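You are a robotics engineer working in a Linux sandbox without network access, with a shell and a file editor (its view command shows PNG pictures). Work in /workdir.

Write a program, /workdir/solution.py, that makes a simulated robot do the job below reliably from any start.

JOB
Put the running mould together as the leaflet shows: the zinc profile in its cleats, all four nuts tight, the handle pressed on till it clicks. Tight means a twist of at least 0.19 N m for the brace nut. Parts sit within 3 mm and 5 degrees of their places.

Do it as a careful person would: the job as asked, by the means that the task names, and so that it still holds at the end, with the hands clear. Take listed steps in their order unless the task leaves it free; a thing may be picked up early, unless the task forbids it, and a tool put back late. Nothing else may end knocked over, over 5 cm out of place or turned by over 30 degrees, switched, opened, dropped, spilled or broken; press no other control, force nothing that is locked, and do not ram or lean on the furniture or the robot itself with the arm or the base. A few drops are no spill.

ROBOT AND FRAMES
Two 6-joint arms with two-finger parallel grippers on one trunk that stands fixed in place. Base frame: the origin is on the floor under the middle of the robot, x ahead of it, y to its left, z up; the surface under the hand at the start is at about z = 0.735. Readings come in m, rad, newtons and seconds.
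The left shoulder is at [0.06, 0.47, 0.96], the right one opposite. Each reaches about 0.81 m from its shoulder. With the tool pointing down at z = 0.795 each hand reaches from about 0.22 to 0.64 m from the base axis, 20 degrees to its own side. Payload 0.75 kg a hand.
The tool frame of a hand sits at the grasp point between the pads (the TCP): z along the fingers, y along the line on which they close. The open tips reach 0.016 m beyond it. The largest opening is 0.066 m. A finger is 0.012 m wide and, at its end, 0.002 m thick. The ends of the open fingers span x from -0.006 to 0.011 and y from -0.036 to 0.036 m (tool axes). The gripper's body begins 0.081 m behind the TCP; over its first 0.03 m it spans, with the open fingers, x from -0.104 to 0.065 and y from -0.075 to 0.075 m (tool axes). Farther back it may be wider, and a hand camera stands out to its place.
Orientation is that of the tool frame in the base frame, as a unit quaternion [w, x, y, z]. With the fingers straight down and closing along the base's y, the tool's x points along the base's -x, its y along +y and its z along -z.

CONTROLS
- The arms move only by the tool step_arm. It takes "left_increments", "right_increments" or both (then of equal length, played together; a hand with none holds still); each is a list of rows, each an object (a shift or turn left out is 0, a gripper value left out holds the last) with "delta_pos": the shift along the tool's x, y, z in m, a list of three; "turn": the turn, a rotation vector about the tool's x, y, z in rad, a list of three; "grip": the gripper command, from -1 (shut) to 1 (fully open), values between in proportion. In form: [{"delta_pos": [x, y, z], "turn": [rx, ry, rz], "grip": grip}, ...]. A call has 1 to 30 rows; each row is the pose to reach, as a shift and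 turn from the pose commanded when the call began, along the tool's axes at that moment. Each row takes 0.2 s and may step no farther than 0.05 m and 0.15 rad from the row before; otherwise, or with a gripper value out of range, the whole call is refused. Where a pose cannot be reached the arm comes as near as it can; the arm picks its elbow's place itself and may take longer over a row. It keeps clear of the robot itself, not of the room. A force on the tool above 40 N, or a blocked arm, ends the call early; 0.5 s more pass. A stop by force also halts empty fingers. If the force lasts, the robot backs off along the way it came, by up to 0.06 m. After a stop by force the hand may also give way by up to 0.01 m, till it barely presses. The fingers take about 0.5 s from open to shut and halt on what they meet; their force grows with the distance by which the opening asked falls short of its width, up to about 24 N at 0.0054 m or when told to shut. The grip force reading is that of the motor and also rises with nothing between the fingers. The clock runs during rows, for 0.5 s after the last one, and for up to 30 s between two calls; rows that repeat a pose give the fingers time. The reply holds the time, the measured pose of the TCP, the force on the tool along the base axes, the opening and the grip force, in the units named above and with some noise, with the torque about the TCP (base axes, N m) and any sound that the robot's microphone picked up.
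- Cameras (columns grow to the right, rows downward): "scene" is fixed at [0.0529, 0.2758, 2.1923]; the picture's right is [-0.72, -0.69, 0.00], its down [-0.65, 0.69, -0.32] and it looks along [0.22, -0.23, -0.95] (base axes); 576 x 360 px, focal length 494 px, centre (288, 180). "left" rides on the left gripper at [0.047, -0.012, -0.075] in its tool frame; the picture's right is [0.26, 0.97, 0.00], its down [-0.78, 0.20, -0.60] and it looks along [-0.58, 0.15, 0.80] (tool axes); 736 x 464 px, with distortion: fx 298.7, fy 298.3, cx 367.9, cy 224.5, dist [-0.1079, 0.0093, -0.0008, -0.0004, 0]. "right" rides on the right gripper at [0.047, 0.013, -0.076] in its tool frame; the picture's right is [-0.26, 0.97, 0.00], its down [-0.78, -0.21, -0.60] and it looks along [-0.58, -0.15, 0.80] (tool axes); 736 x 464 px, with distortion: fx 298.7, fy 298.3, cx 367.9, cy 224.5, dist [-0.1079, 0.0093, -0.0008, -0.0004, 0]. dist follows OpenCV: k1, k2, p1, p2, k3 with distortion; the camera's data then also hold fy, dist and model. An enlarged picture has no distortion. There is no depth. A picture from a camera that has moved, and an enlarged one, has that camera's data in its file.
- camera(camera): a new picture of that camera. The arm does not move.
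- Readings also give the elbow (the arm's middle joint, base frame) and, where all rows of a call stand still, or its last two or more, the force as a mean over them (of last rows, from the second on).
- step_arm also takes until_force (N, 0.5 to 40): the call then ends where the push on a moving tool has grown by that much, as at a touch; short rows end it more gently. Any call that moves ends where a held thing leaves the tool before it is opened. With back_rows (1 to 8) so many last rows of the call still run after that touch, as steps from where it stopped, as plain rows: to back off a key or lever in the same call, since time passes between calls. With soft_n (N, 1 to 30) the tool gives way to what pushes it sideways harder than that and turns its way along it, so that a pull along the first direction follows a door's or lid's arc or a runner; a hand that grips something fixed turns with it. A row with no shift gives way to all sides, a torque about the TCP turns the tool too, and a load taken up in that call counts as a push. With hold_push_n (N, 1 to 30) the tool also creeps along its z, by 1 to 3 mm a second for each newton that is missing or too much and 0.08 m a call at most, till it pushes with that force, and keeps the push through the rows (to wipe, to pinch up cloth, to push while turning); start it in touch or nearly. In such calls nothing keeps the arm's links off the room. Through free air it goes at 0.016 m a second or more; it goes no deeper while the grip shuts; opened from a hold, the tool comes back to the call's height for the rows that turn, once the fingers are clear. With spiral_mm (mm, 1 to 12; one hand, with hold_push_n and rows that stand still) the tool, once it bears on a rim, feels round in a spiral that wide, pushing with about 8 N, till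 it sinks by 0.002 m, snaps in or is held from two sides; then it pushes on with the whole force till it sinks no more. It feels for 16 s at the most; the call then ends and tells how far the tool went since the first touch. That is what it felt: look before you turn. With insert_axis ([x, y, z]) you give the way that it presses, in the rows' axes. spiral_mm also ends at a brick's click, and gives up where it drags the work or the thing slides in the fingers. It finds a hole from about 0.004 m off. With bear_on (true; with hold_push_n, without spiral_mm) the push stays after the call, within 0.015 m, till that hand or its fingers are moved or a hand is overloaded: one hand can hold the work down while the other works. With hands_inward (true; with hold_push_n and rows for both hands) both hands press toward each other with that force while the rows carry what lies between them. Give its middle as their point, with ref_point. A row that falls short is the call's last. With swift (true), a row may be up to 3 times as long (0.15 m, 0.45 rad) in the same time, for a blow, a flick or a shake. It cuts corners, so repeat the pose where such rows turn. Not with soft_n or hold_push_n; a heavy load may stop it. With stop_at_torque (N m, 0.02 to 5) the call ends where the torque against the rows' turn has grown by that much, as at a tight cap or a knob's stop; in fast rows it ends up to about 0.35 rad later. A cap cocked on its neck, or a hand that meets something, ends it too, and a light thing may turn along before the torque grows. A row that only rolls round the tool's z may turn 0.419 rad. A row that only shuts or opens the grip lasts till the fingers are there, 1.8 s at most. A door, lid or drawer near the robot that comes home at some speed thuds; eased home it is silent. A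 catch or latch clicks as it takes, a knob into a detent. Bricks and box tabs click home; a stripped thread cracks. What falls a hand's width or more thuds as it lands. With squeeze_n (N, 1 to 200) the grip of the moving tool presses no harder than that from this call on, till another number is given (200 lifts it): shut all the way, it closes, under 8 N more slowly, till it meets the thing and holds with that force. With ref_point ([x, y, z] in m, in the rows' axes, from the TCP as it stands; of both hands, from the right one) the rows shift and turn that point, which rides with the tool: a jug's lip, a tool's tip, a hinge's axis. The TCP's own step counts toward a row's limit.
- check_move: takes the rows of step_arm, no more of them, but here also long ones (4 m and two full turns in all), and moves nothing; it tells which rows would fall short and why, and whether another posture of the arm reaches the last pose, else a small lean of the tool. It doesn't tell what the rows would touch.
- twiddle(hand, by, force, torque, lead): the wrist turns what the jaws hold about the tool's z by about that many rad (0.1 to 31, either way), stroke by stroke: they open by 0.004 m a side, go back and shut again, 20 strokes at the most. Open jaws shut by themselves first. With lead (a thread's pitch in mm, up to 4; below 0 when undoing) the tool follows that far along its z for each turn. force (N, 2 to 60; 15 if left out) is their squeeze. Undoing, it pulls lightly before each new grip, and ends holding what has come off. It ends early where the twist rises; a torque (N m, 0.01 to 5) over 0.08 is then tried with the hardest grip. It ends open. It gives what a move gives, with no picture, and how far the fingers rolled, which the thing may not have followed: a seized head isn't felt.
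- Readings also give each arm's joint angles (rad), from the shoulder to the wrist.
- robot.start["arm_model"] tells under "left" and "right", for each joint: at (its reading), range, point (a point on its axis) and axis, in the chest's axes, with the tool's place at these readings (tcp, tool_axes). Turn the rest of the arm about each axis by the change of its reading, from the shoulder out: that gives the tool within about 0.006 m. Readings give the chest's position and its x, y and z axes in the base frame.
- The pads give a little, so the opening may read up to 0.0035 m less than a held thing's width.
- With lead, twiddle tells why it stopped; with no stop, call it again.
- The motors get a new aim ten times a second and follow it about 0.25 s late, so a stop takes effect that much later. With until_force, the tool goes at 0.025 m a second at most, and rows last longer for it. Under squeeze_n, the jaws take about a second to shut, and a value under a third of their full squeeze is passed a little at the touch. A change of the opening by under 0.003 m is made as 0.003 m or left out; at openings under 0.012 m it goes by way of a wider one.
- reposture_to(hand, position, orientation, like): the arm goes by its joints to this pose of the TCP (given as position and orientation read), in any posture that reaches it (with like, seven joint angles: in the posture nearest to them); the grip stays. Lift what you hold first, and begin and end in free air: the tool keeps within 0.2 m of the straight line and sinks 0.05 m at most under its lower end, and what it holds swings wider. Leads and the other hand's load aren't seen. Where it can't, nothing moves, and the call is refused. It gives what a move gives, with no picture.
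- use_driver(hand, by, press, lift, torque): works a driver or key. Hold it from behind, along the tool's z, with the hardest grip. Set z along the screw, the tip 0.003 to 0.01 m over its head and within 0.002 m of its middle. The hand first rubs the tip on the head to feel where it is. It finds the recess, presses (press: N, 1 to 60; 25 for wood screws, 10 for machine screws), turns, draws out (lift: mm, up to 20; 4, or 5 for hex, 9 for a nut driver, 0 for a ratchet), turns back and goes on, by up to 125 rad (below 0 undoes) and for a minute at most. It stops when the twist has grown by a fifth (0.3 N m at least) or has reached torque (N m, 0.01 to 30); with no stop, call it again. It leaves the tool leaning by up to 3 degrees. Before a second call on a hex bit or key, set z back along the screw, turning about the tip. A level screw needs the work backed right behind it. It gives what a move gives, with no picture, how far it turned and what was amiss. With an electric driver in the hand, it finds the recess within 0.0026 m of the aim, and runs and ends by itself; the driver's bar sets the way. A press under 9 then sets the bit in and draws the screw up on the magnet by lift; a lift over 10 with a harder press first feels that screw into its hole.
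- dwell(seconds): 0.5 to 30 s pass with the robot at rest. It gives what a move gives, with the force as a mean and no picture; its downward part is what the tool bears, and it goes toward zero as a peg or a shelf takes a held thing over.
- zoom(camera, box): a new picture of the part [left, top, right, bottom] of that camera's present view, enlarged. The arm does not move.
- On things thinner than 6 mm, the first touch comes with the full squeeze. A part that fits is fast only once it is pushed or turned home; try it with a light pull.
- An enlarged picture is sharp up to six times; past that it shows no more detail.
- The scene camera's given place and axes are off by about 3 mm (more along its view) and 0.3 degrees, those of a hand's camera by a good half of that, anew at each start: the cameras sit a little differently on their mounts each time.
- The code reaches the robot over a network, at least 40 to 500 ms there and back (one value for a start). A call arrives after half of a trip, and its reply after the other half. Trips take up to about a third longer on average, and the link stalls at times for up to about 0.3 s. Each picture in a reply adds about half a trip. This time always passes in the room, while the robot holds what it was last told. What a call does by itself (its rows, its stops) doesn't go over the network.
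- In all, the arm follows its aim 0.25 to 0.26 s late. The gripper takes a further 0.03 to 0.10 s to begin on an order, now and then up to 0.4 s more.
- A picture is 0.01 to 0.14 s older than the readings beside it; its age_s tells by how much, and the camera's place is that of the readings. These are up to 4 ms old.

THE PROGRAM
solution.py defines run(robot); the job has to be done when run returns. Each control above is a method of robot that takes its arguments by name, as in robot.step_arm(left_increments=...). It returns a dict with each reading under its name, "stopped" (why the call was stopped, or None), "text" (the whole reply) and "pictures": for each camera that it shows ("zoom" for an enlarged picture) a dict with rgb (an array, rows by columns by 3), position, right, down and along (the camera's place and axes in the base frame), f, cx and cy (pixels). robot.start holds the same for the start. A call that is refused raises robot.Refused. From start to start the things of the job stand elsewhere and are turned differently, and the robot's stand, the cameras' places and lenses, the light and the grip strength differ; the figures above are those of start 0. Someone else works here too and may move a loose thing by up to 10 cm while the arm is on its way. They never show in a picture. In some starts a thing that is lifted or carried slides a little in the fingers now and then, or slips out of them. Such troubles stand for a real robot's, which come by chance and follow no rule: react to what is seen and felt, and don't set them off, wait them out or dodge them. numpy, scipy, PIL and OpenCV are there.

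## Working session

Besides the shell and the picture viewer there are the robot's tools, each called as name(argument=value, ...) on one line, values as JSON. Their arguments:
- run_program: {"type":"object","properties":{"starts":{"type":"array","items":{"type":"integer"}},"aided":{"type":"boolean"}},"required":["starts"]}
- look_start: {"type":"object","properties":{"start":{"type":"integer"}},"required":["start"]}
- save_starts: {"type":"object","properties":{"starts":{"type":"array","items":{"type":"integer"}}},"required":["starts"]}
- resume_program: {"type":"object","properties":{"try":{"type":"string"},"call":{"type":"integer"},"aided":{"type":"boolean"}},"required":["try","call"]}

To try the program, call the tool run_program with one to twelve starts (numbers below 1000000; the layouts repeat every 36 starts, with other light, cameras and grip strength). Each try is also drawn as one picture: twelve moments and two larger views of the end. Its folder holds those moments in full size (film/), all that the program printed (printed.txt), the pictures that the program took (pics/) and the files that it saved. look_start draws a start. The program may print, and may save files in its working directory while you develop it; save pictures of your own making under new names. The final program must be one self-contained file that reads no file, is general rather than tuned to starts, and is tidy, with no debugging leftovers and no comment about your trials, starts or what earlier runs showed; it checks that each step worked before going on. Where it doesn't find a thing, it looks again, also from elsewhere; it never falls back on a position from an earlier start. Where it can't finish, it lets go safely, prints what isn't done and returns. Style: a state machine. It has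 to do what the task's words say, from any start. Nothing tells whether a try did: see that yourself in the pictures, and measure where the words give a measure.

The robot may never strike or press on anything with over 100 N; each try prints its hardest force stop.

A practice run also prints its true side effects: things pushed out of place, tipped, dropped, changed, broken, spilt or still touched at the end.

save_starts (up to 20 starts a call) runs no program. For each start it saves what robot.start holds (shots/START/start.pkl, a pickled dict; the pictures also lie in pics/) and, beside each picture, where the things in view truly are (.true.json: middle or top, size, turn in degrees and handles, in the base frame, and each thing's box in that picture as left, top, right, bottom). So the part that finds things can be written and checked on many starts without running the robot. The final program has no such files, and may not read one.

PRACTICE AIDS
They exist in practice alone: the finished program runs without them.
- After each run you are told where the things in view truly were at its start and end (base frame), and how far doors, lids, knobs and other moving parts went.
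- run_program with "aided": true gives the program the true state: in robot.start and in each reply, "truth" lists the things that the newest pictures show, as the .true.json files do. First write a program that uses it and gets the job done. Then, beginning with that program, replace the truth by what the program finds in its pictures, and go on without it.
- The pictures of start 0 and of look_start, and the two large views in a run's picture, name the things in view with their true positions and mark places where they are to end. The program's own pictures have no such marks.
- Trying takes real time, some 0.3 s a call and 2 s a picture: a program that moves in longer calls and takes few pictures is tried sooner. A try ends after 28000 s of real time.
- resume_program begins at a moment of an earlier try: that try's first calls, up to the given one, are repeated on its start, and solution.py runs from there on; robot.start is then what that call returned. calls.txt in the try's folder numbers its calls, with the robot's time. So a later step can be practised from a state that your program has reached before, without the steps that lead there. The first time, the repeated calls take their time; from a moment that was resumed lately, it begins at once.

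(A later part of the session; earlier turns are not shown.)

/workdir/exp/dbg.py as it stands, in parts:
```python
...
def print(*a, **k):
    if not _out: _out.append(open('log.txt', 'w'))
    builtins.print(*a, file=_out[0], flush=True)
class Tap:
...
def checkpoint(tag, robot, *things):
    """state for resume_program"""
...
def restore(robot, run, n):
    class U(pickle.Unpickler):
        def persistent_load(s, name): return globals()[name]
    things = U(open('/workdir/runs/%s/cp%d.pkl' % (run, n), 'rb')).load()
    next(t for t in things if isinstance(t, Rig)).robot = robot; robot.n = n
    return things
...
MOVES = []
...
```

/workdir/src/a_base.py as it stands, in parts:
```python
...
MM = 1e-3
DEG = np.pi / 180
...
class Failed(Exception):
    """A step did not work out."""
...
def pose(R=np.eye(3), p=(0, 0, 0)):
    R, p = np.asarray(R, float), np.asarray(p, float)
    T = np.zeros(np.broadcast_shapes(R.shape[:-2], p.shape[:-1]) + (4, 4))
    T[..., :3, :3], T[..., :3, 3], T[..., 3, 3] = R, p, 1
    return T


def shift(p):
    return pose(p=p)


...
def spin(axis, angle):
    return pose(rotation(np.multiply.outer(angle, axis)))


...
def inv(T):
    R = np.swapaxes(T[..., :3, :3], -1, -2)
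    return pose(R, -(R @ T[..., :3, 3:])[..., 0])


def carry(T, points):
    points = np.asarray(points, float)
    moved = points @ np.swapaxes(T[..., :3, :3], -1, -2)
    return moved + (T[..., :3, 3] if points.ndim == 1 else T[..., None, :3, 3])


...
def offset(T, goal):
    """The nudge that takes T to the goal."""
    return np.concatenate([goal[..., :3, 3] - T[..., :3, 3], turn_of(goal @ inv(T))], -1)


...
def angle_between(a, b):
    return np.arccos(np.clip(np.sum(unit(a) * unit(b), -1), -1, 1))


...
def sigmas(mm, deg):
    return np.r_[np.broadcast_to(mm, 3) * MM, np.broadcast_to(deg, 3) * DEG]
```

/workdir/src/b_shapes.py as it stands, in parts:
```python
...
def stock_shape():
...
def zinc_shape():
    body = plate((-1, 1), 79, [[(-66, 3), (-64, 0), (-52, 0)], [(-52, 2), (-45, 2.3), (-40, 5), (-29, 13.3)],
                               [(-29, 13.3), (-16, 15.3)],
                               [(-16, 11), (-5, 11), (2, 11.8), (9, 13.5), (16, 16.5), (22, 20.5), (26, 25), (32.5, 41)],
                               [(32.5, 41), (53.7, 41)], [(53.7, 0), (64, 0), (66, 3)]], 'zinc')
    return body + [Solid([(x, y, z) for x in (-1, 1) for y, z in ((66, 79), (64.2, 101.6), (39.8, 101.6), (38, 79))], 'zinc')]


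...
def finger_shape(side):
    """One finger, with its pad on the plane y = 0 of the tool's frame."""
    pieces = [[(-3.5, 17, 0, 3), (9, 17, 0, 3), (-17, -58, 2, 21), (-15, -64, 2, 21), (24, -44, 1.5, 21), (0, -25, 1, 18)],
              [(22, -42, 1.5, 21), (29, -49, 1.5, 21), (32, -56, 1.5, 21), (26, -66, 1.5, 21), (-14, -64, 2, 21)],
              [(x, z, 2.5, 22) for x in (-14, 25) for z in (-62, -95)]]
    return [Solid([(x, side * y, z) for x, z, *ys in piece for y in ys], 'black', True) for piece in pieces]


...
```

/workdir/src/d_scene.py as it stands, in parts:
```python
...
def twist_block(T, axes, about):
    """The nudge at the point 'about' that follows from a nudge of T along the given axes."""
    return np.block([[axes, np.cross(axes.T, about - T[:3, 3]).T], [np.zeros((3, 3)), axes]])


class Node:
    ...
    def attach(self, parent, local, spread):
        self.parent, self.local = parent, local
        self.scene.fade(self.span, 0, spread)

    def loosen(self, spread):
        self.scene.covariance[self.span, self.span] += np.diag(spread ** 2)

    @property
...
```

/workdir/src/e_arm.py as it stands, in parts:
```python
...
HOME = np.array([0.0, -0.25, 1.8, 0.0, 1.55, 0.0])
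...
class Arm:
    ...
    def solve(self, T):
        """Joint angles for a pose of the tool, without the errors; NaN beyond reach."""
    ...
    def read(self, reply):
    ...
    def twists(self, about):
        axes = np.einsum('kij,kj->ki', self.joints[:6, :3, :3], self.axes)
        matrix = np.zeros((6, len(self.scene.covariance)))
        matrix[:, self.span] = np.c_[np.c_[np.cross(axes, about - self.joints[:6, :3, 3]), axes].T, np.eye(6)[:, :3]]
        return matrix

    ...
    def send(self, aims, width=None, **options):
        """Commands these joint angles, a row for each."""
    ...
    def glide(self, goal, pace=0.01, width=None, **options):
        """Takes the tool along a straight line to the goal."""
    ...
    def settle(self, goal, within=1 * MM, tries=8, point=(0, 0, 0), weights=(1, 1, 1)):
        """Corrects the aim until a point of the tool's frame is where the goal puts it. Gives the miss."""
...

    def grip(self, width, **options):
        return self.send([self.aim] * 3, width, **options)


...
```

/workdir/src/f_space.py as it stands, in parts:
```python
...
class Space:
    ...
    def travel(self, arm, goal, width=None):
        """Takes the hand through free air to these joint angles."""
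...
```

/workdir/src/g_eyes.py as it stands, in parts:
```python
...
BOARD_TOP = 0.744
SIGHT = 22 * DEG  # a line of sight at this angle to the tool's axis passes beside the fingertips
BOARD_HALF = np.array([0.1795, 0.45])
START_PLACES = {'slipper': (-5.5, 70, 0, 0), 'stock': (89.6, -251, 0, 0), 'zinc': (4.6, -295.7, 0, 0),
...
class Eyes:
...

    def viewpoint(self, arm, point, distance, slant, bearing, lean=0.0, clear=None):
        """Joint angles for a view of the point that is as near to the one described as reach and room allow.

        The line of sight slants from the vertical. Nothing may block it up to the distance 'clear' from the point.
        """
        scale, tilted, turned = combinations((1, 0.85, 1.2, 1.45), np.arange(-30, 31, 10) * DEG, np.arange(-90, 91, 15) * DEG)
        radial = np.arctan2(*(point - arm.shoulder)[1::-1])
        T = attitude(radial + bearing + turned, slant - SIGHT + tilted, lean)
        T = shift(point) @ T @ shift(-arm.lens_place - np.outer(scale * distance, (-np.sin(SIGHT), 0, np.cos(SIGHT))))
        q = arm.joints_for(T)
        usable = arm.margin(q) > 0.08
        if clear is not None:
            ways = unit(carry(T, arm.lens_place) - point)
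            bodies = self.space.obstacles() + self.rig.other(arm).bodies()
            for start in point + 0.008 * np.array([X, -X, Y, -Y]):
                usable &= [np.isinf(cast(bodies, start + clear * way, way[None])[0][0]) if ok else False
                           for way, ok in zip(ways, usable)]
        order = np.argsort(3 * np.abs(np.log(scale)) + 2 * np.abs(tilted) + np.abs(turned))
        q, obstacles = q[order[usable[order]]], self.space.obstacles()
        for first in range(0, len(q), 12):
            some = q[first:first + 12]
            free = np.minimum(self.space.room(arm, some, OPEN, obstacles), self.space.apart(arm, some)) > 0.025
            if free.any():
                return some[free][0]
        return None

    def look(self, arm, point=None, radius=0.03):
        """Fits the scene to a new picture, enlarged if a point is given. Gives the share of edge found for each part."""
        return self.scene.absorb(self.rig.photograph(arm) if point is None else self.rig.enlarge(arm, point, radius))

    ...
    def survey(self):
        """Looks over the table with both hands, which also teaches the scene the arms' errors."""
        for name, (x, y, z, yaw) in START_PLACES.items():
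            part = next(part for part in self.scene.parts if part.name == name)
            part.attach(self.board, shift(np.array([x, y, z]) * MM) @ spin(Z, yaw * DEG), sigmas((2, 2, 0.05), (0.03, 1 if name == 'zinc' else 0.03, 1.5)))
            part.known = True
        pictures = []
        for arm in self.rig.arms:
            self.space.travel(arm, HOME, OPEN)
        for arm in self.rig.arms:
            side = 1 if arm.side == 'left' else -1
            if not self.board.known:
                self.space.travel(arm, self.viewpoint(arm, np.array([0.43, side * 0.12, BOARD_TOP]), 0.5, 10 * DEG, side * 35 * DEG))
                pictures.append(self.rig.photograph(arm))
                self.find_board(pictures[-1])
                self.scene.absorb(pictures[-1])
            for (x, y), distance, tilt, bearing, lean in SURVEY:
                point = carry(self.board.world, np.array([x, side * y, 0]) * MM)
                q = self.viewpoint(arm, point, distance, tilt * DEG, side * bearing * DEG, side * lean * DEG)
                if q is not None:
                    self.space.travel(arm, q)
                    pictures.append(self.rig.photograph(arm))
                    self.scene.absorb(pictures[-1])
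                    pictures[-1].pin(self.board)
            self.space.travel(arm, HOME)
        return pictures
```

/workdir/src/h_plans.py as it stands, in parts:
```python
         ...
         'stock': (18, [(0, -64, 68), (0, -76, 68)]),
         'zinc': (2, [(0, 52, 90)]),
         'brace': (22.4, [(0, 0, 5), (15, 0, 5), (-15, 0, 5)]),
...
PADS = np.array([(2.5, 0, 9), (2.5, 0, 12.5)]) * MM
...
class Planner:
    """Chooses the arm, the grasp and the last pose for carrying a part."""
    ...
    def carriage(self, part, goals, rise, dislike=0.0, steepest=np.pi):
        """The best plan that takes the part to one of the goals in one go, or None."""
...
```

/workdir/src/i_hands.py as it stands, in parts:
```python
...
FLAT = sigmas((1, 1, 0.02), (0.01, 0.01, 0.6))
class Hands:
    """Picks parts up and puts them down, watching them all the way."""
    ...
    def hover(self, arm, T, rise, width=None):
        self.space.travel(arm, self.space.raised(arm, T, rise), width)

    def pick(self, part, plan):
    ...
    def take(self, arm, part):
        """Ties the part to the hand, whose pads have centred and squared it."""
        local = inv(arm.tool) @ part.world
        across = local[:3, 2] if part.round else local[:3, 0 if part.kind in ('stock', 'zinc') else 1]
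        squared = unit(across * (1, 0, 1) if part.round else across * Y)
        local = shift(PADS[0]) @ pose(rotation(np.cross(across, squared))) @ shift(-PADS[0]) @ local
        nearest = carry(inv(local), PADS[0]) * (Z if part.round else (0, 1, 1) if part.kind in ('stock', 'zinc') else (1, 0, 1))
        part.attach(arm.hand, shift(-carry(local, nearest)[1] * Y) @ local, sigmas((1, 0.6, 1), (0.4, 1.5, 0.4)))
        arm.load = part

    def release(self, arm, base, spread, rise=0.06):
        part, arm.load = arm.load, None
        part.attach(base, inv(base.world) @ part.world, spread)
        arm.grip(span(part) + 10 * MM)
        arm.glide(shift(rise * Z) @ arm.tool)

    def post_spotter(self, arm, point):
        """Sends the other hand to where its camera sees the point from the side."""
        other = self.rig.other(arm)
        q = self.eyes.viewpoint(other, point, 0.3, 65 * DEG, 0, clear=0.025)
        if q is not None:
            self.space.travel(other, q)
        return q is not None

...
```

View /workdir/pics/m.png

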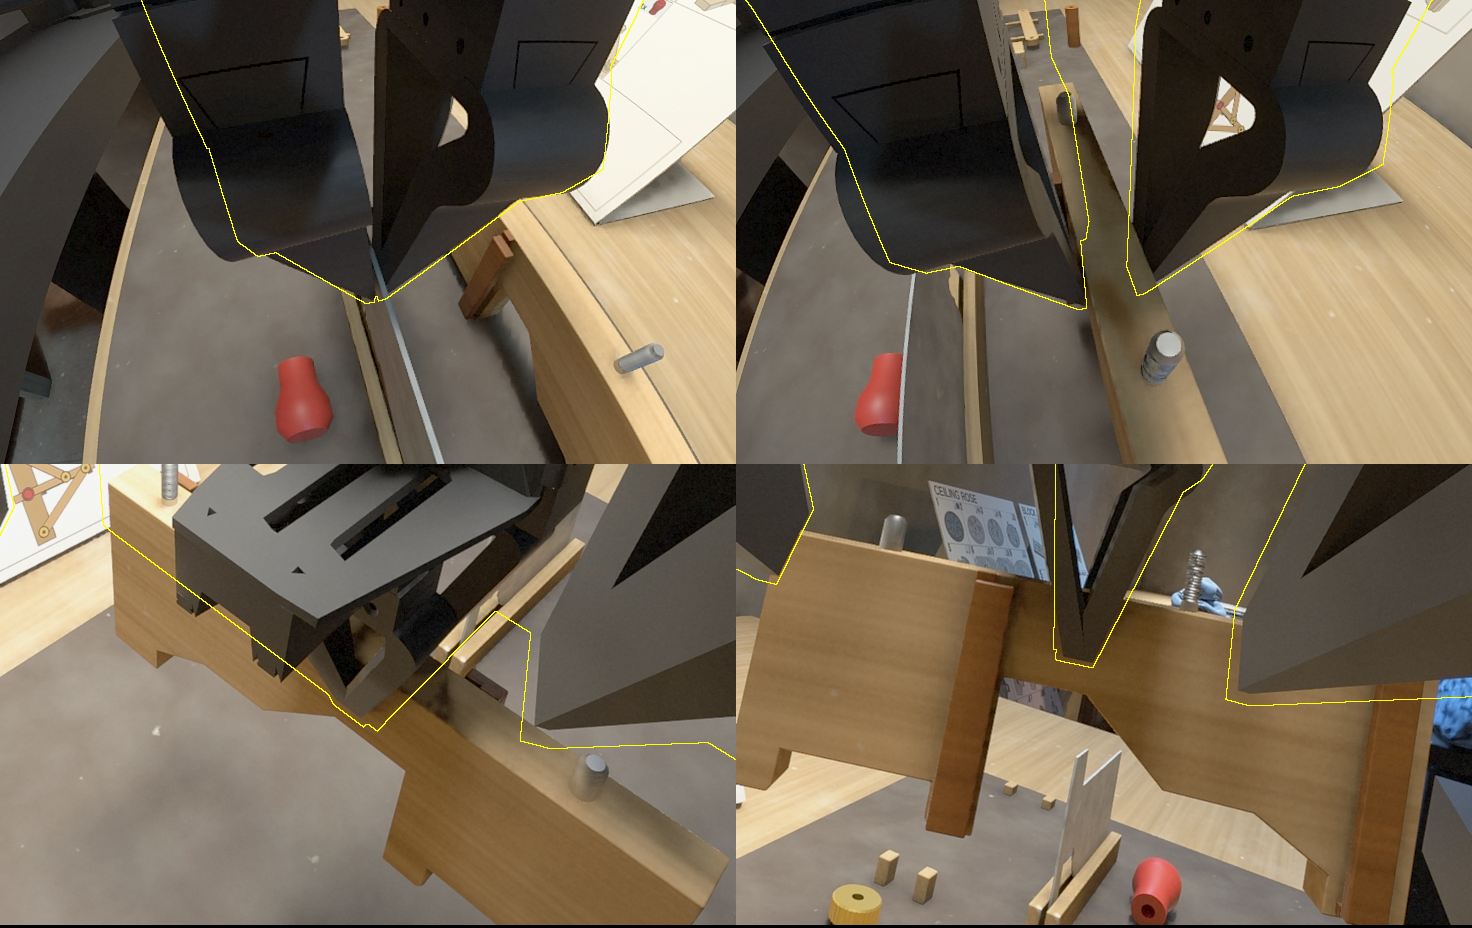

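```bash
cd /workdir && python - <<'E'
p='src/b_shapes.py'; s=open(p).read()
s=s.replace("""[(22, -42, 1.5, 21), (29, -49, 1.5, 21), (32, -56, 1.5, 21), (26, -66, 1.5, 21), (-14, -64, 2, 21)],""","""[(23, -42, 1.5, 23), (30, -49, 1.5, 23), (32, -56, 1.5, 23), (26, -66, 1.5, 23), (-14, -64, 2, 23)],""")
s=s.replace("(x, z, 2.5, 22)","(x, z, 2.5, 24)")
open(p,'w').write(s)

p='src/d_scene.py'; s=open(p).read()
s=s.replace('''    def loosen(self, spread):
        self.scene.covariance[self.span, self.span] += np.diag(spread ** 2)
''','''    def loosen(self, spread, pivot=None):
        """Allows for a chance shift, and a chance turn about the pivot (in the parent's frame)."""
        root = twist_block(self.local if pivot is None else shift(pivot), np.eye(3), self.local[:3, 3]) * spread
        self.scene.covariance[self.span, self.span] += root @ root.T
''')
open(p,'w').write(s)

p='src/g_eyes.py'; s=open(p).read()
s=s.replace("SIGHT = 22 * DEG  # a line of sight at this angle to the tool's axis passes beside the fingertips\n","")
s=s.replace("lean=0.0, clear=None):","lean=0.0, sight=13 * DEG, clear=None):").replace("SIGHT","sight")
s=s.replace("The line of sight slants from the vertical. Nothing may block it up to the distance 'clear' from the point.","The line of sight slants from the vertical, and passes the fingers at the angle 'sight' to the tool's axis.\n        With 'clear', nothing farther than that from the point may block it.")
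s=s.replace("side * 35 * DEG))","side * 35 * DEG, sight=22 * DEG))").replace("side * lean * DEG)","side * lean * DEG, 22 * DEG)")
s=s.replace("(1, 0.85, 1.2, 1.45)","(1, 0.85, 0.7, 1.2, 1.45)")
s=s.replace("3 * np.abs(np.log(scale)) + 2 * np.abs(tilted) + np.abs(turned)","2 * np.abs(np.log(scale)) + 2 * np.abs(tilted) + 1.5 * np.abs(turned)")
open(p,'w').write(s)

p='src/e_arm.py'; s=open(p).read()
s=s.replace('''    def grip(self''','''    def wiggle(self, point, radius, twist):
        """Takes a point once round a level circle, and turns it to and fro, while the shoulder keeps its push."""
        phase = np.linspace(0, 2 * np.pi, 9) + self.scene.random.uniform(0, 2 * np.pi)
        wanted = np.outer(np.cos(phase), np.r_[radius * X, 0 * Z]) + np.outer(np.sin(phase), np.r_[radius * Y, 0 * Z])
        wanted[:, 5] = twist * np.sin(2 * phase + 1)
        weights = np.array([1, 1, 0.5, 0.04, 0.04, 0.1])
        slopes = self.twists(point)[:, self.span][:, :6] * (1, 0, 1, 1, 1, 1) * weights[:, None]
        change = np.linalg.solve(slopes.T @ slopes + 1e-3 * np.eye(6), slopes.T @ (wanted * weights).T).T
        change += 0.4 * (self.lag_falling - self.lag_rising) * np.tanh(np.gradient(change, axis=0) / 1e-3)
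        return self.send(list(self.aim + change) + [self.aim])

    def grip(self''')
open(p,'w').write(s)

p='src/h_plans.py'; s=open(p).read()
s=s.replace("'zinc': (2, [(0, 52, 90)]),","'zinc': (2, [(0, -17, 73), (0, 17, 73), (0, -25, 73), (0, 25, 73)]),")
open(p,'w').write(s)

p='src/i_hands.py'; s=open(p).read()
s=s.replace("sigmas((1, 0.6, 1), (0.4, 1.5, 0.4)))","sigmas((0.5, 0.6, 0.5), 0.4))\n        part.loosen(SLIP, PADS[0])")
s=s.replace("FLAT = ","SLIP = sigmas((1, 0.1, 1), (0.15, 1.5, 0.15))\nFLAT = ")
a=s.index('    def post_spotter')
s=s[:a]+'''    def post_spotter(self, arm, point, bearing):
        """Sends the other hand to where its camera sees the point from the side."""
        other = self.rig.other(arm)
        radial = np.arctan2(*(point - other.shoulder)[1::-1])
        q = self.eyes.viewpoint(other, point, 0.3, 65 * DEG, 0 if bearing is None else bearing - radial, clear=0.025)
        if q is not None:
            self.space.travel(other, q)
        return q is not None

    def insert(self, arm, base, seat, lead, keys, radius, within=0.6 * MM, stop=0.0, bearing=None, twist=0.0):
        """Lowers the held part onto its seat, which it first meets 'lead' above it."""
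        part, other, key = arm.load, self.rig.other(arm), keys.mean(0)
        root = base if base.kind == 'slipper' else base.parent

        def tool_for(height):
            return shift(height * Z) @ base.world @ seat @ inv(part.local)

        def miss():
            return (carry(part.world, keys) - carry(base.world @ seat, keys))

        def watch(tag, touched=True):
            point = carry(base.world @ seat, key) + lead * Z
            pre = miss()
            part.loosen(SLIP * (1 if touched else 0.3), PADS[0])
            if touched:
                root.loosen(FLAT)
                base.loosen(sigmas(0.2, 0.3))
            if spotted:
                self.eyes.look(other, point, radius)
            a = miss()
            self.eyes.look(arm)
            print('  ', tag, self.rig.robot.n, 'pre', pre.ravel() / MM, 'spot', a.ravel() / MM, 'both', miss().ravel() / MM, 'turn', offset(base.world @ seat, part.world)[3:] / DEG, 'fz', arm.force[2])

        self.hover(arm, tool_for(lead), 0.03)
        spotted = self.post_spotter(arm, carry(base.world @ seat, key) + lead * Z, bearing)
        if spotted:
            self.eyes.look(other)
        watch('hover')
        for attempt in range(8):
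            arm.glide(tool_for(lead + 7 * MM))
            watch('near', False)
            print('   settled', arm.settle(tool_for(lead + 4 * MM), within, 8, carry(part.local, key), (1, 1, 0.3)) / MM, self.rig.robot.n, miss().ravel() / MM)
            arm.glide(tool_for(lead - 5 * MM), 0.005)
            print('   entry', miss().ravel() / MM)
            for r in (1, 1.8, 2.6):
                if miss()[:, 2].mean() < lead - 4 * MM:
                    break
                arm.wiggle(carry(part.world, key), r * MM, twist * r)
                print('   wiggle', r, miss().ravel() / MM)
            watch('enter')
            if miss()[:, 2].max() < lead - 3.5 * MM:
                break
        else:
            raise Failed('no entry')
        for _ in range(8):
            arm.glide(tool_for(max(miss()[:, 2].max() - 0.03, stop - 2 * MM)))
            watch('down')
            if miss()[:, 2].max() < stop + 1 * MM:
                break
        else:
            raise Failed('not down')
        self.release(arm, base, sigmas((1, 1, 1), 1))
        part.attach(base, seat, sigmas((1, 1, 3), 1))
        spotted and self.eyes.look(other, carry(base.world @ seat, key) + lead * Z, radius)
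        print('   free', miss().ravel() / MM)
        self.space.travel(other, HOME)
'''
open(p,'w').write(s)
E
cat > exp/e3.py <<'E'
RECORD = False
def run(robot):
    robot = Tap(robot)
    scene, rig, space, eyes = restore(robot, '013_start0', 110)
    P = {p.name: p for p in scene.parts}
    P['stock'].solids = stock_shape(); P['zinc'].solids = zinc_shape()
    planner, hands = Planner(rig, scene, space), Hands(rig, scene, space, eyes)
    sl, st = P['slipper'], P['stock']
    def step(part, base, seats, lead, keys, radius, stop=0, **k):
        print('=====', part.name)
        plan = planner.carriage(part, shift(stop * Z) @ base.world @ seats, lead - stop + .02); print(plan.cost, plan.arm.side, angle_between(plan.grasp[:3, 2], -Z) / DEG)
        hands.pick(part, plan)
        hands.insert(plan.arm, base, inv(base.world) @ shift(-stop * Z) @ plan.goal, lead, np.array(keys) * MM, radius, stop=stop, **k)
        space.travel(plan.arm, HOME)
        checkpoint(part.name, robot, scene, rig, space, eyes)
    def between(a, b):
        a, b = np.array(a) * MM, np.array(b) * MM
        return shift(np.r_[(a + b) / 2, .084]) @ spin(Z, np.arctan2(*(b - a)[::-1]) + np.array([0, np.pi]))
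    SP = spin(Z, np.arange(24) * 15 * DEG)
    try:
        step(st, sl, pose()[None], .0105, [(0, 26, 13), (0, -26, 13)], .07, bearing=-50 * DEG, twist=.3 * DEG)
        step(P['zinc'], st, shift(np.array([[-10.6, -100, 4]]) * MM), .080, [(0, 60, 0), (0, -60, 0)], .08, stop=.018, bearing=-45 * DEG, twist=.4 * DEG)
        step(P['pillar 2'], sl, shift((-.1, 0, .023)) @ SP, .0826, [(0, 0, 0)], .05)
        step(P['pillar 1'], sl, shift((.1, 0, .023)) @ SP, .0826, [(0, 0, 0)], .05)
        step(P['long brace'], sl, between((-100, 0), (0, -158)), .0216, [(93.5, 0, 0), (-93.5, 0, 0)], .09, twist=.3 * DEG)
        step(P['short brace'], sl, between((100, 0), (0, -100)), .0216, [(70.7, 0, 0), (-70.7, 0, 0)], .08, twist=.3 * DEG)
    finally:
        pickle.dump(MOVES, open('moves.pkl', 'wb'))
E
./build.sh exp/e3.py
```

```text
(no output)
```

resume_program(try="013_start0", call=110, aided=true)

```text
start 0: the program crashed; ended at 403 s after 111 calls; force stops 0; side effects: horse profile is still touched; picture: runs/016_start0/film.png
truly, at the start (base frame, m): stock middle [0.486, -0.36, 0.797], turned -90.0 degrees; zinc profile middle [0.406, -0.335, 0.795], turned -90.0 degrees; pillar middle [0.566, 0.154, 0.774], turned 8.0 degrees; long brace middle [0.495, 0.26, 0.757], turned -89.0 degrees; pillar middle [0.286, 0.266, 0.774], turned -19.0 degrees; short brace middle [0.435, 0.26, 0.757], turned -92.0 degrees; brace nut middle [0.335, 0.403, 0.752], turned 45.0 degrees; brace nut middle [0.435, 0.391, 0.752], turned -119.0 degrees; brace nut middle [0.491, -0.201, 0.752], turned -119.0 degrees; brace nut middle [0.231, -0.48, 0.752], turned 125.0 degrees; red handle middle [0.358, -0.35, 0.758], turned 2.0 degrees; slipper middle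 [0.395, 0.03, 0.797], turned -90.0 degrees; running mould work board middle [0.4, -0.04, 0.749], turned -90.0 degrees; leaflet middle [0.742, -0.078, 0.868], turned -93.0 degrees
truly, at the end (base frame, m): stock middle [0.352, 0.042, 0.797], turned -90.0 degrees; zinc profile middle [0.346, 0.014, 0.875], turned -90.0 degrees; pillar middle [0.566, 0.154, 0.774], turned 8.0 degrees; long brace middle [0.495, 0.26, 0.757], turned -89.0 degrees; pillar middle [0.286, 0.266, 0.774], turned -19.0 degrees; short brace middle [0.435, 0.26, 0.757], turned -92.0 degrees; brace nut middle [0.335, 0.403, 0.752], turned 45.0 degrees; brace nut middle [0.435, 0.391, 0.752], turned -119.0 degrees; brace nut middle [0.491, -0.201, 0.752], turned -119.0 degrees; brace nut middle [0.231, -0.48, 0.752], turned 125.0 degrees; red handle middle [0.358, -0.35, 0.758], turned 2.0 degrees; running mould work board middle [0.4, -0.04, 0.749], turned -90.0 degrees; slipper middle [0.355, 0.112, 0.797], turned -90.0 degrees; leaflet middle [0.742, -0.078, 0.868], turned -93.0 degrees
Traceback (most recent call last):
  File "solution.py", line 1444, in run
    step(P['zinc'], st, shift(np.array([[-10.6, -100, 4]]) * MM), .080, [(0, 60, 0), (0, -60, 0)], .08, stop=.018, bearing=-45 * DEG, twist=.4 * DEG)
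    ~~~~^^^^^^^^^^^^^^^^^^^^^^^^^^^^^^^^^^^^^^^^^^^^^^^^^^^^^^^^^^^^^^^^^^^^^^^^^^^^^^^^^^^^^^^^^^^^^^^^^^^^^^^^^^^^^^^^^^^^^^^^^^^^^^^^^^^^^^^^^^^^^
  File "solution.py", line 1435, in step
    hands.insert(plan.arm, base, inv(base.world) @ shift(-stop * Z) @ plan.goal, lead, np.array(keys) * MM, radius, stop=stop, **k)
    ~~~~~~~~~~~~^^^^^^^^^^^^^^^^^^^^^^^^^^^^^^^^^^^^^^^^^^^^^^^^^^^^^^^^^^^^^^^^^^^^^^^^^^^^^^^^^^^^^^^^^^^^^^^^^^^^^^^^^^^^^^^^^^^
  File "solution.py", line 1312, in insert
    arm.glide(tool_for(lead + 7 * MM))
    ~~~~~~~~~^^^^^^^^^^^^^^^^^^^^^^^^^
  File "solution.py", line 723, in glide
    raise Failed('out of the %s hand\'s reach' % self.side)
<run_path>.Failed: out of the right hand's reach
```

```bash
cd /workdir && cat runs/016_start0/log.txt | sed 's/ \(board\|leaflet\|nut[0-9]\|handle\|pillar[0-9]\|shortbr\|longbra\):[0-9.]*//g' | cut -c1-220
```

```text
===== stock
0.41015478130640104 right 0.0
   pic 1 r f298 0.3s stock:0.84 zinc:0.92
   pic 2 r f298 0.1s stock:0.86 zinc:0.94
   pick miss [-1.05 -0.12 -2.58 -0.11  0.68  0.31]
   settled 1.1293991012016522
   pick miss [-1.02 -0.55 -1.94  0.02  0.29 -0.11]
   settled 0.5360065255520963
   width 17.7 force 24.0
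   pic 3 r f298 0.2s stock:0.89 zinc:0.90
   in hand [-0.88  0.43  0.02 -0.04 -0.24 -0.03] vs plan [-0.72  0.43 -0.56 -0.05 -0.41 -0.03]
   pic 4 l f298 0.2s slipper:0.81 stock:0.87
   pic 5 l f884 0.2s slipper:0.92 stock:0.85
   pic 6 r f298 0.2s stock:0.69 slipper:0.73
   hover 125 pre [-0.16 -1.19 30.69 -0.35 -1.18 31.4 ] spot [-0.24 -1.4  30.52 -0.46 -1.39 31.63] both [-0.58 -0.92 31.08 -0.96 -0.91 32.01] turn [-1.02  0.15 -0.43] fz -0.2
   pic 7 l f884 0.1s slipper:0.93 stock:0.82
   pic 8 r f298 0.1s slipper:0.86 stock:0.72
   near 128 pre [-0.55 -1.23 14.78 -0.57 -1.23 15.03] spot [-0.55 -0.75 14.46 -0.5  -0.75 14.5 ] both [-0.68 -0.72 14.51 -0.61 -0.72 14.4 ] turn [0.12 0.23 0.08] fz -2.5
   settled 0.5298181698733612 134 [ 0.62 -0.01 13.35  0.19 -0.01 13.38]
   entry [ 0.08 -1.01  1.17  0.26 -1.01  1.37]
   pic 9 l f891 0.2s slipper:0.95 stock:0.86
   pic 10 r f298 0.1s slipper:0.79 stock:0.73
   enter 137 pre [ 0.08 -1.01  1.17  0.26 -1.01  1.37] spot [-0.47 -0.38  2.76 -0.47 -0.38  2.47] both [-0.36 -0.64  2.53 -0.4  -0.64  2.05] turn [ 0.52 -0.03 -0.04] fz -0.6
   pic 11 l f892 0.3s slipper:0.95 stock:0.83
   pic 12 r f298 0.2s slipper:0.87 stock:0.73
   down 140 pre [-0.12 -0.36 -0.52 -0.14 -0.36 -0.4 ] spot [-0.32  0.35  0.53 -0.25  0.35  0.43] both [-0.23  0.16  0.41 -0.21  0.16  0.19] turn [0.24 0.05 0.02] fz 1.3
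   pic 13 l f892 0.2s slipper:0.96 stock:0.85
   free [-0.2   0.53  0.54 -0.18  0.53  0.39]
CHECKPOINT stock 145
===== zinc
0.16800935168851736 right 0.0
   pic 14 r f298 0.2s zinc:0.53 slipper:0.65
   pic 15 r f298 0.2s zinc:0.50 slipper:0.78
   pick miss [-1.97 -2.06 -4.24 -0.16  0.63  0.25]
   settled 0.8680997593484407
   pick miss [-1.22  0.8  -2.93 -0.04  0.58 -0.31]
   settled 1.4999617728261563
   width 1.2 force 24.3
   pic 16 r f298 0.2s zinc:0.75
   in hand [-0.5   0.11  0.36 -0.1  -1.44 -0.18] vs plan [-1.39  0.11  1.38 -0.1  -1.64 -0.18]
   pic 17 l f298 0.3s slipper:0.83 stock:0.80 zinc:0.80
   pic 18 l f764 0.3s slipper:1.00 stock:0.80 zinc:0.72
   pic 19 r f298 0.2s zinc:1.00 stock:0.87 slipper:0.80
   hover 162 pre [  0.51   0.97 111.53   0.71   0.98 112.9 ] spot [  0.65  -0.3  110.86   1.    -0.28 113.24] both [  1.    -0.54 110.55   1.18  -0.51 113.21] turn [-1.27 -0.38  0.09] fz 1.0
   pic 20 l f766 0.1s slipper:1.00 stock:0.82 zinc:0.65
   pic 21 r f298 0.2s zinc:0.97 stock:0.84 slipper:0.80
   near 165 pre [-0.63  0.34 90.18 -0.06  0.35 89.17] spot [-0.61  0.58 90.22  0.22  0.6  88.82] both [-0.56  0.6  90.23  0.26  0.62 88.77] turn [ 0.7  -0.18  0.39] fz -1.0
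   settled 0.9358177869335468 173 [ 0.75  0.76 82.68 -0.32  0.77 82.04]
   entry [-0.17 -0.55 73.58  0.38 -0.54 73.42]
   pic 22 l f768 0.2s slipper:1.00 stock:0.77 zinc:0.54
   pic 23 r f298 0.2s zinc:0.96 stock:0.79 slipper:0.64
   enter 176 pre [-0.17 -0.55 73.58  0.38 -0.54 73.42] spot [-0.31  6.03 81.05 -0.3   6.38 72.16] both [ 0.41  5.54 80.33  0.22  5.88 71.67] turn [ 4.14  0.17 -0.08] fz 4.2
   pic 24 l f769 0.2s slipper:1.00 stock:0.81 zinc:0.60
   pic 25 r f298 0.2s zinc:0.98 stock:0.86 slipper:0.52
   near 179 pre [-0.1  -0.87 86.91  0.19 -0.87 87.25] spot [-0.35 -0.49 86.9  -0.02 -0.49 86.88] both [ 0.04 -0.8  86.53  0.27 -0.8  86.45] turn [ 0.04 -0.16  0.11] fz -3.4
   settled 0.2605922444440868 182 [ 0.24 -0.21 83.41 -0.03 -0.21 83.79]
   entry [ 2.46  0.17 80.8   2.16  0.17 80.04]
   wiggle 1 [ 3.    1.52 81.57  2.2   1.54 80.  ]
   wiggle 1.8 [ 0.65  1.21 83.09  0.53  1.21 82.  ]
   wiggle 2.6 [-0.44  1.42 81.09 -0.25  1.42 80.  ]
   pic 26 l f770 0.2s slipper:1.00 stock:0.81 zinc:0.60
   pic 27 r f298 0.2s zinc:0.95 stock:0.80 slipper:0.49
   enter 188 pre [-0.44  1.42 81.09 -0.25  1.42 80.  ] spot [-1.13  0.99 82.35 -0.39  1.02 79.88] both [-0.99  1.   82.32 -0.3   1.03 80.06] turn [ 1.08 -0.35  0.32] fz 1.3
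   pic 28 l f770 0.2s slipper:1.00 stock:0.82 zinc:0.58
   pic 29 r f298 0.1s zinc:0.96 stock:0.86 slipper:0.59
   near 191 pre [-0.43 -1.65 85.05 -0.32 -1.65 86.09] spot [-0.37 -1.79 84.27 -0.05 -1.77 86.55] both [-0.35 -1.72 84.26 -0.01 -1.7  86.61] turn [-1.12  0.16  0.16] fz -3.5
   settled 0.5297361767435618 193 [-0.2   0.38 83.03 -0.4   0.38 83.56]
   entry [-1.31  0.93 79.36 -0.22  0.93 78.65]
   wiggle 1 [-0.33  1.14 80.3   0.41  1.15 78.88]
   wiggle 1.8 [ 0.83  1.06 80.6   2.26  1.08 79.  ]
   wiggle 2.6 [-0.68 -0.4  80.42 -0.8  -0.4  79.5 ]
   pic 30 l f766 0.2s slipper:1.00 stock:0.80 zinc:0.60
   pic 31 r f298 0.3s zinc:0.82 stock:0.93 slipper:0.23
   enter 199 pre [-0.68 -0.4  80.42 -0.8  -0.4  79.5 ] spot [-1.92  2.21 84.49 -1.64  2.35 78.86] both [-0.8   1.64 83.6  -0.96  1.76 78.31] turn [ 2.53  0.35 -0.07] fz -2.1
   pic 32 l f766 0.2s slipper:1.00 stock:0.79 zinc:0.62
   pic 33 r f298 0.2s zinc:0.96 stock:0.84 slipper:0.23
   near 202 pre [ 0.17 -1.5  85.22 -0.64 -1.5  85.56] spot [-0.24 -1.82 85.45 -0.78 -1.81 85.85] both [ 0.02 -1.86 85.28 -0.58 -1.85 85.8 ] turn [-0.25 -0.   -0.29] fz -3.4
   settled 0.46993235522617605 210 [-0.08  0.41 84.31 -0.32  0.41 84.36]
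   entry [ 0.47  0.35 78.02  1.01  0.35 77.52]
   wiggle 1 [ 0.8  -1.33 74.61  1.96 -1.32 74.54]
   pic 34 l f766 0.3s slipper:1.00 stock:0.77 zinc:0.57
   pic 35 r f298 0.2s zinc:0.97 stock:0.82 slipper:0.23
   enter 214 pre [ 0.8  -1.33 74.61  1.96 -1.32 74.54] spot [-0.62  1.36 79.49  0.49  1.58 72.66] both [-0.28  1.21 79.27  0.63  1.42 72.64] turn [3.17 0.56 0.45] fz 6.6
   pic 36 l f767 0.1s slipper:1.00 stock:0.78 zinc:0.63
   pic 37 r f298 0.2s zinc:0.83 stock:0.80 slipper:0.23
   near 217 pre [ 0.2  -0.49 85.64 -0.39 -0.49 85.69] spot [ 0.14 -0.4  86.07 -0.12 -0.4  86.3 ] both [ 0.45 -0.54 85.81  0.02 -0.54 86.14] turn [-0.16 -0.01 -0.2 ] fz -4.0
   settled 0.5749542483759335 218 [ 0.51 -0.42 83.64  0.24 -0.42 83.67]
   entry [-0.4  -0.72 74.22  0.04 -0.72 74.35]
   pic 38 l f767 0.3s slipper:1.00 stock:0.73 zinc:0.61
   pic 39 r f298 0.2s zinc:0.85 stock:0.77 slipper:0.23
   enter 221 pre [-0.4  -0.72 74.22  0.04 -0.72 74.35] spot [-0.62  6.1  82.17  0.35  6.72 70.26] both [-0.32  6.03 81.97  0.54  6.64 70.36] turn [ 5.55 -0.17  0.4 ] fz 3.2
```

```bash
cd /workdir/runs/016_start0 && ls pics | tail -8; python - <<'E'
import cv2,numpy as np
ims=[cv2.resize(cv2.imread(f'o{k:03d}.jpg')[60:400,150:600],None,fx=2,fy=2,interpolation=cv2.INTER_CUBIC) for k in (36,38)]
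b=[cv2.resize(cv2.imread(f'o{k:03d}.jpg'),(900,567)) for k in (37,39)]
cv2.imwrite('../../pics/m.png',np.vstack([np.hstack(ims),np.hstack(b)]))
E
```

```text
254_zoom.json
254_zoom.png
255_right.json
255_right.png
259_zoom.json
259_zoom.png
260_right.json
260_right.png
```

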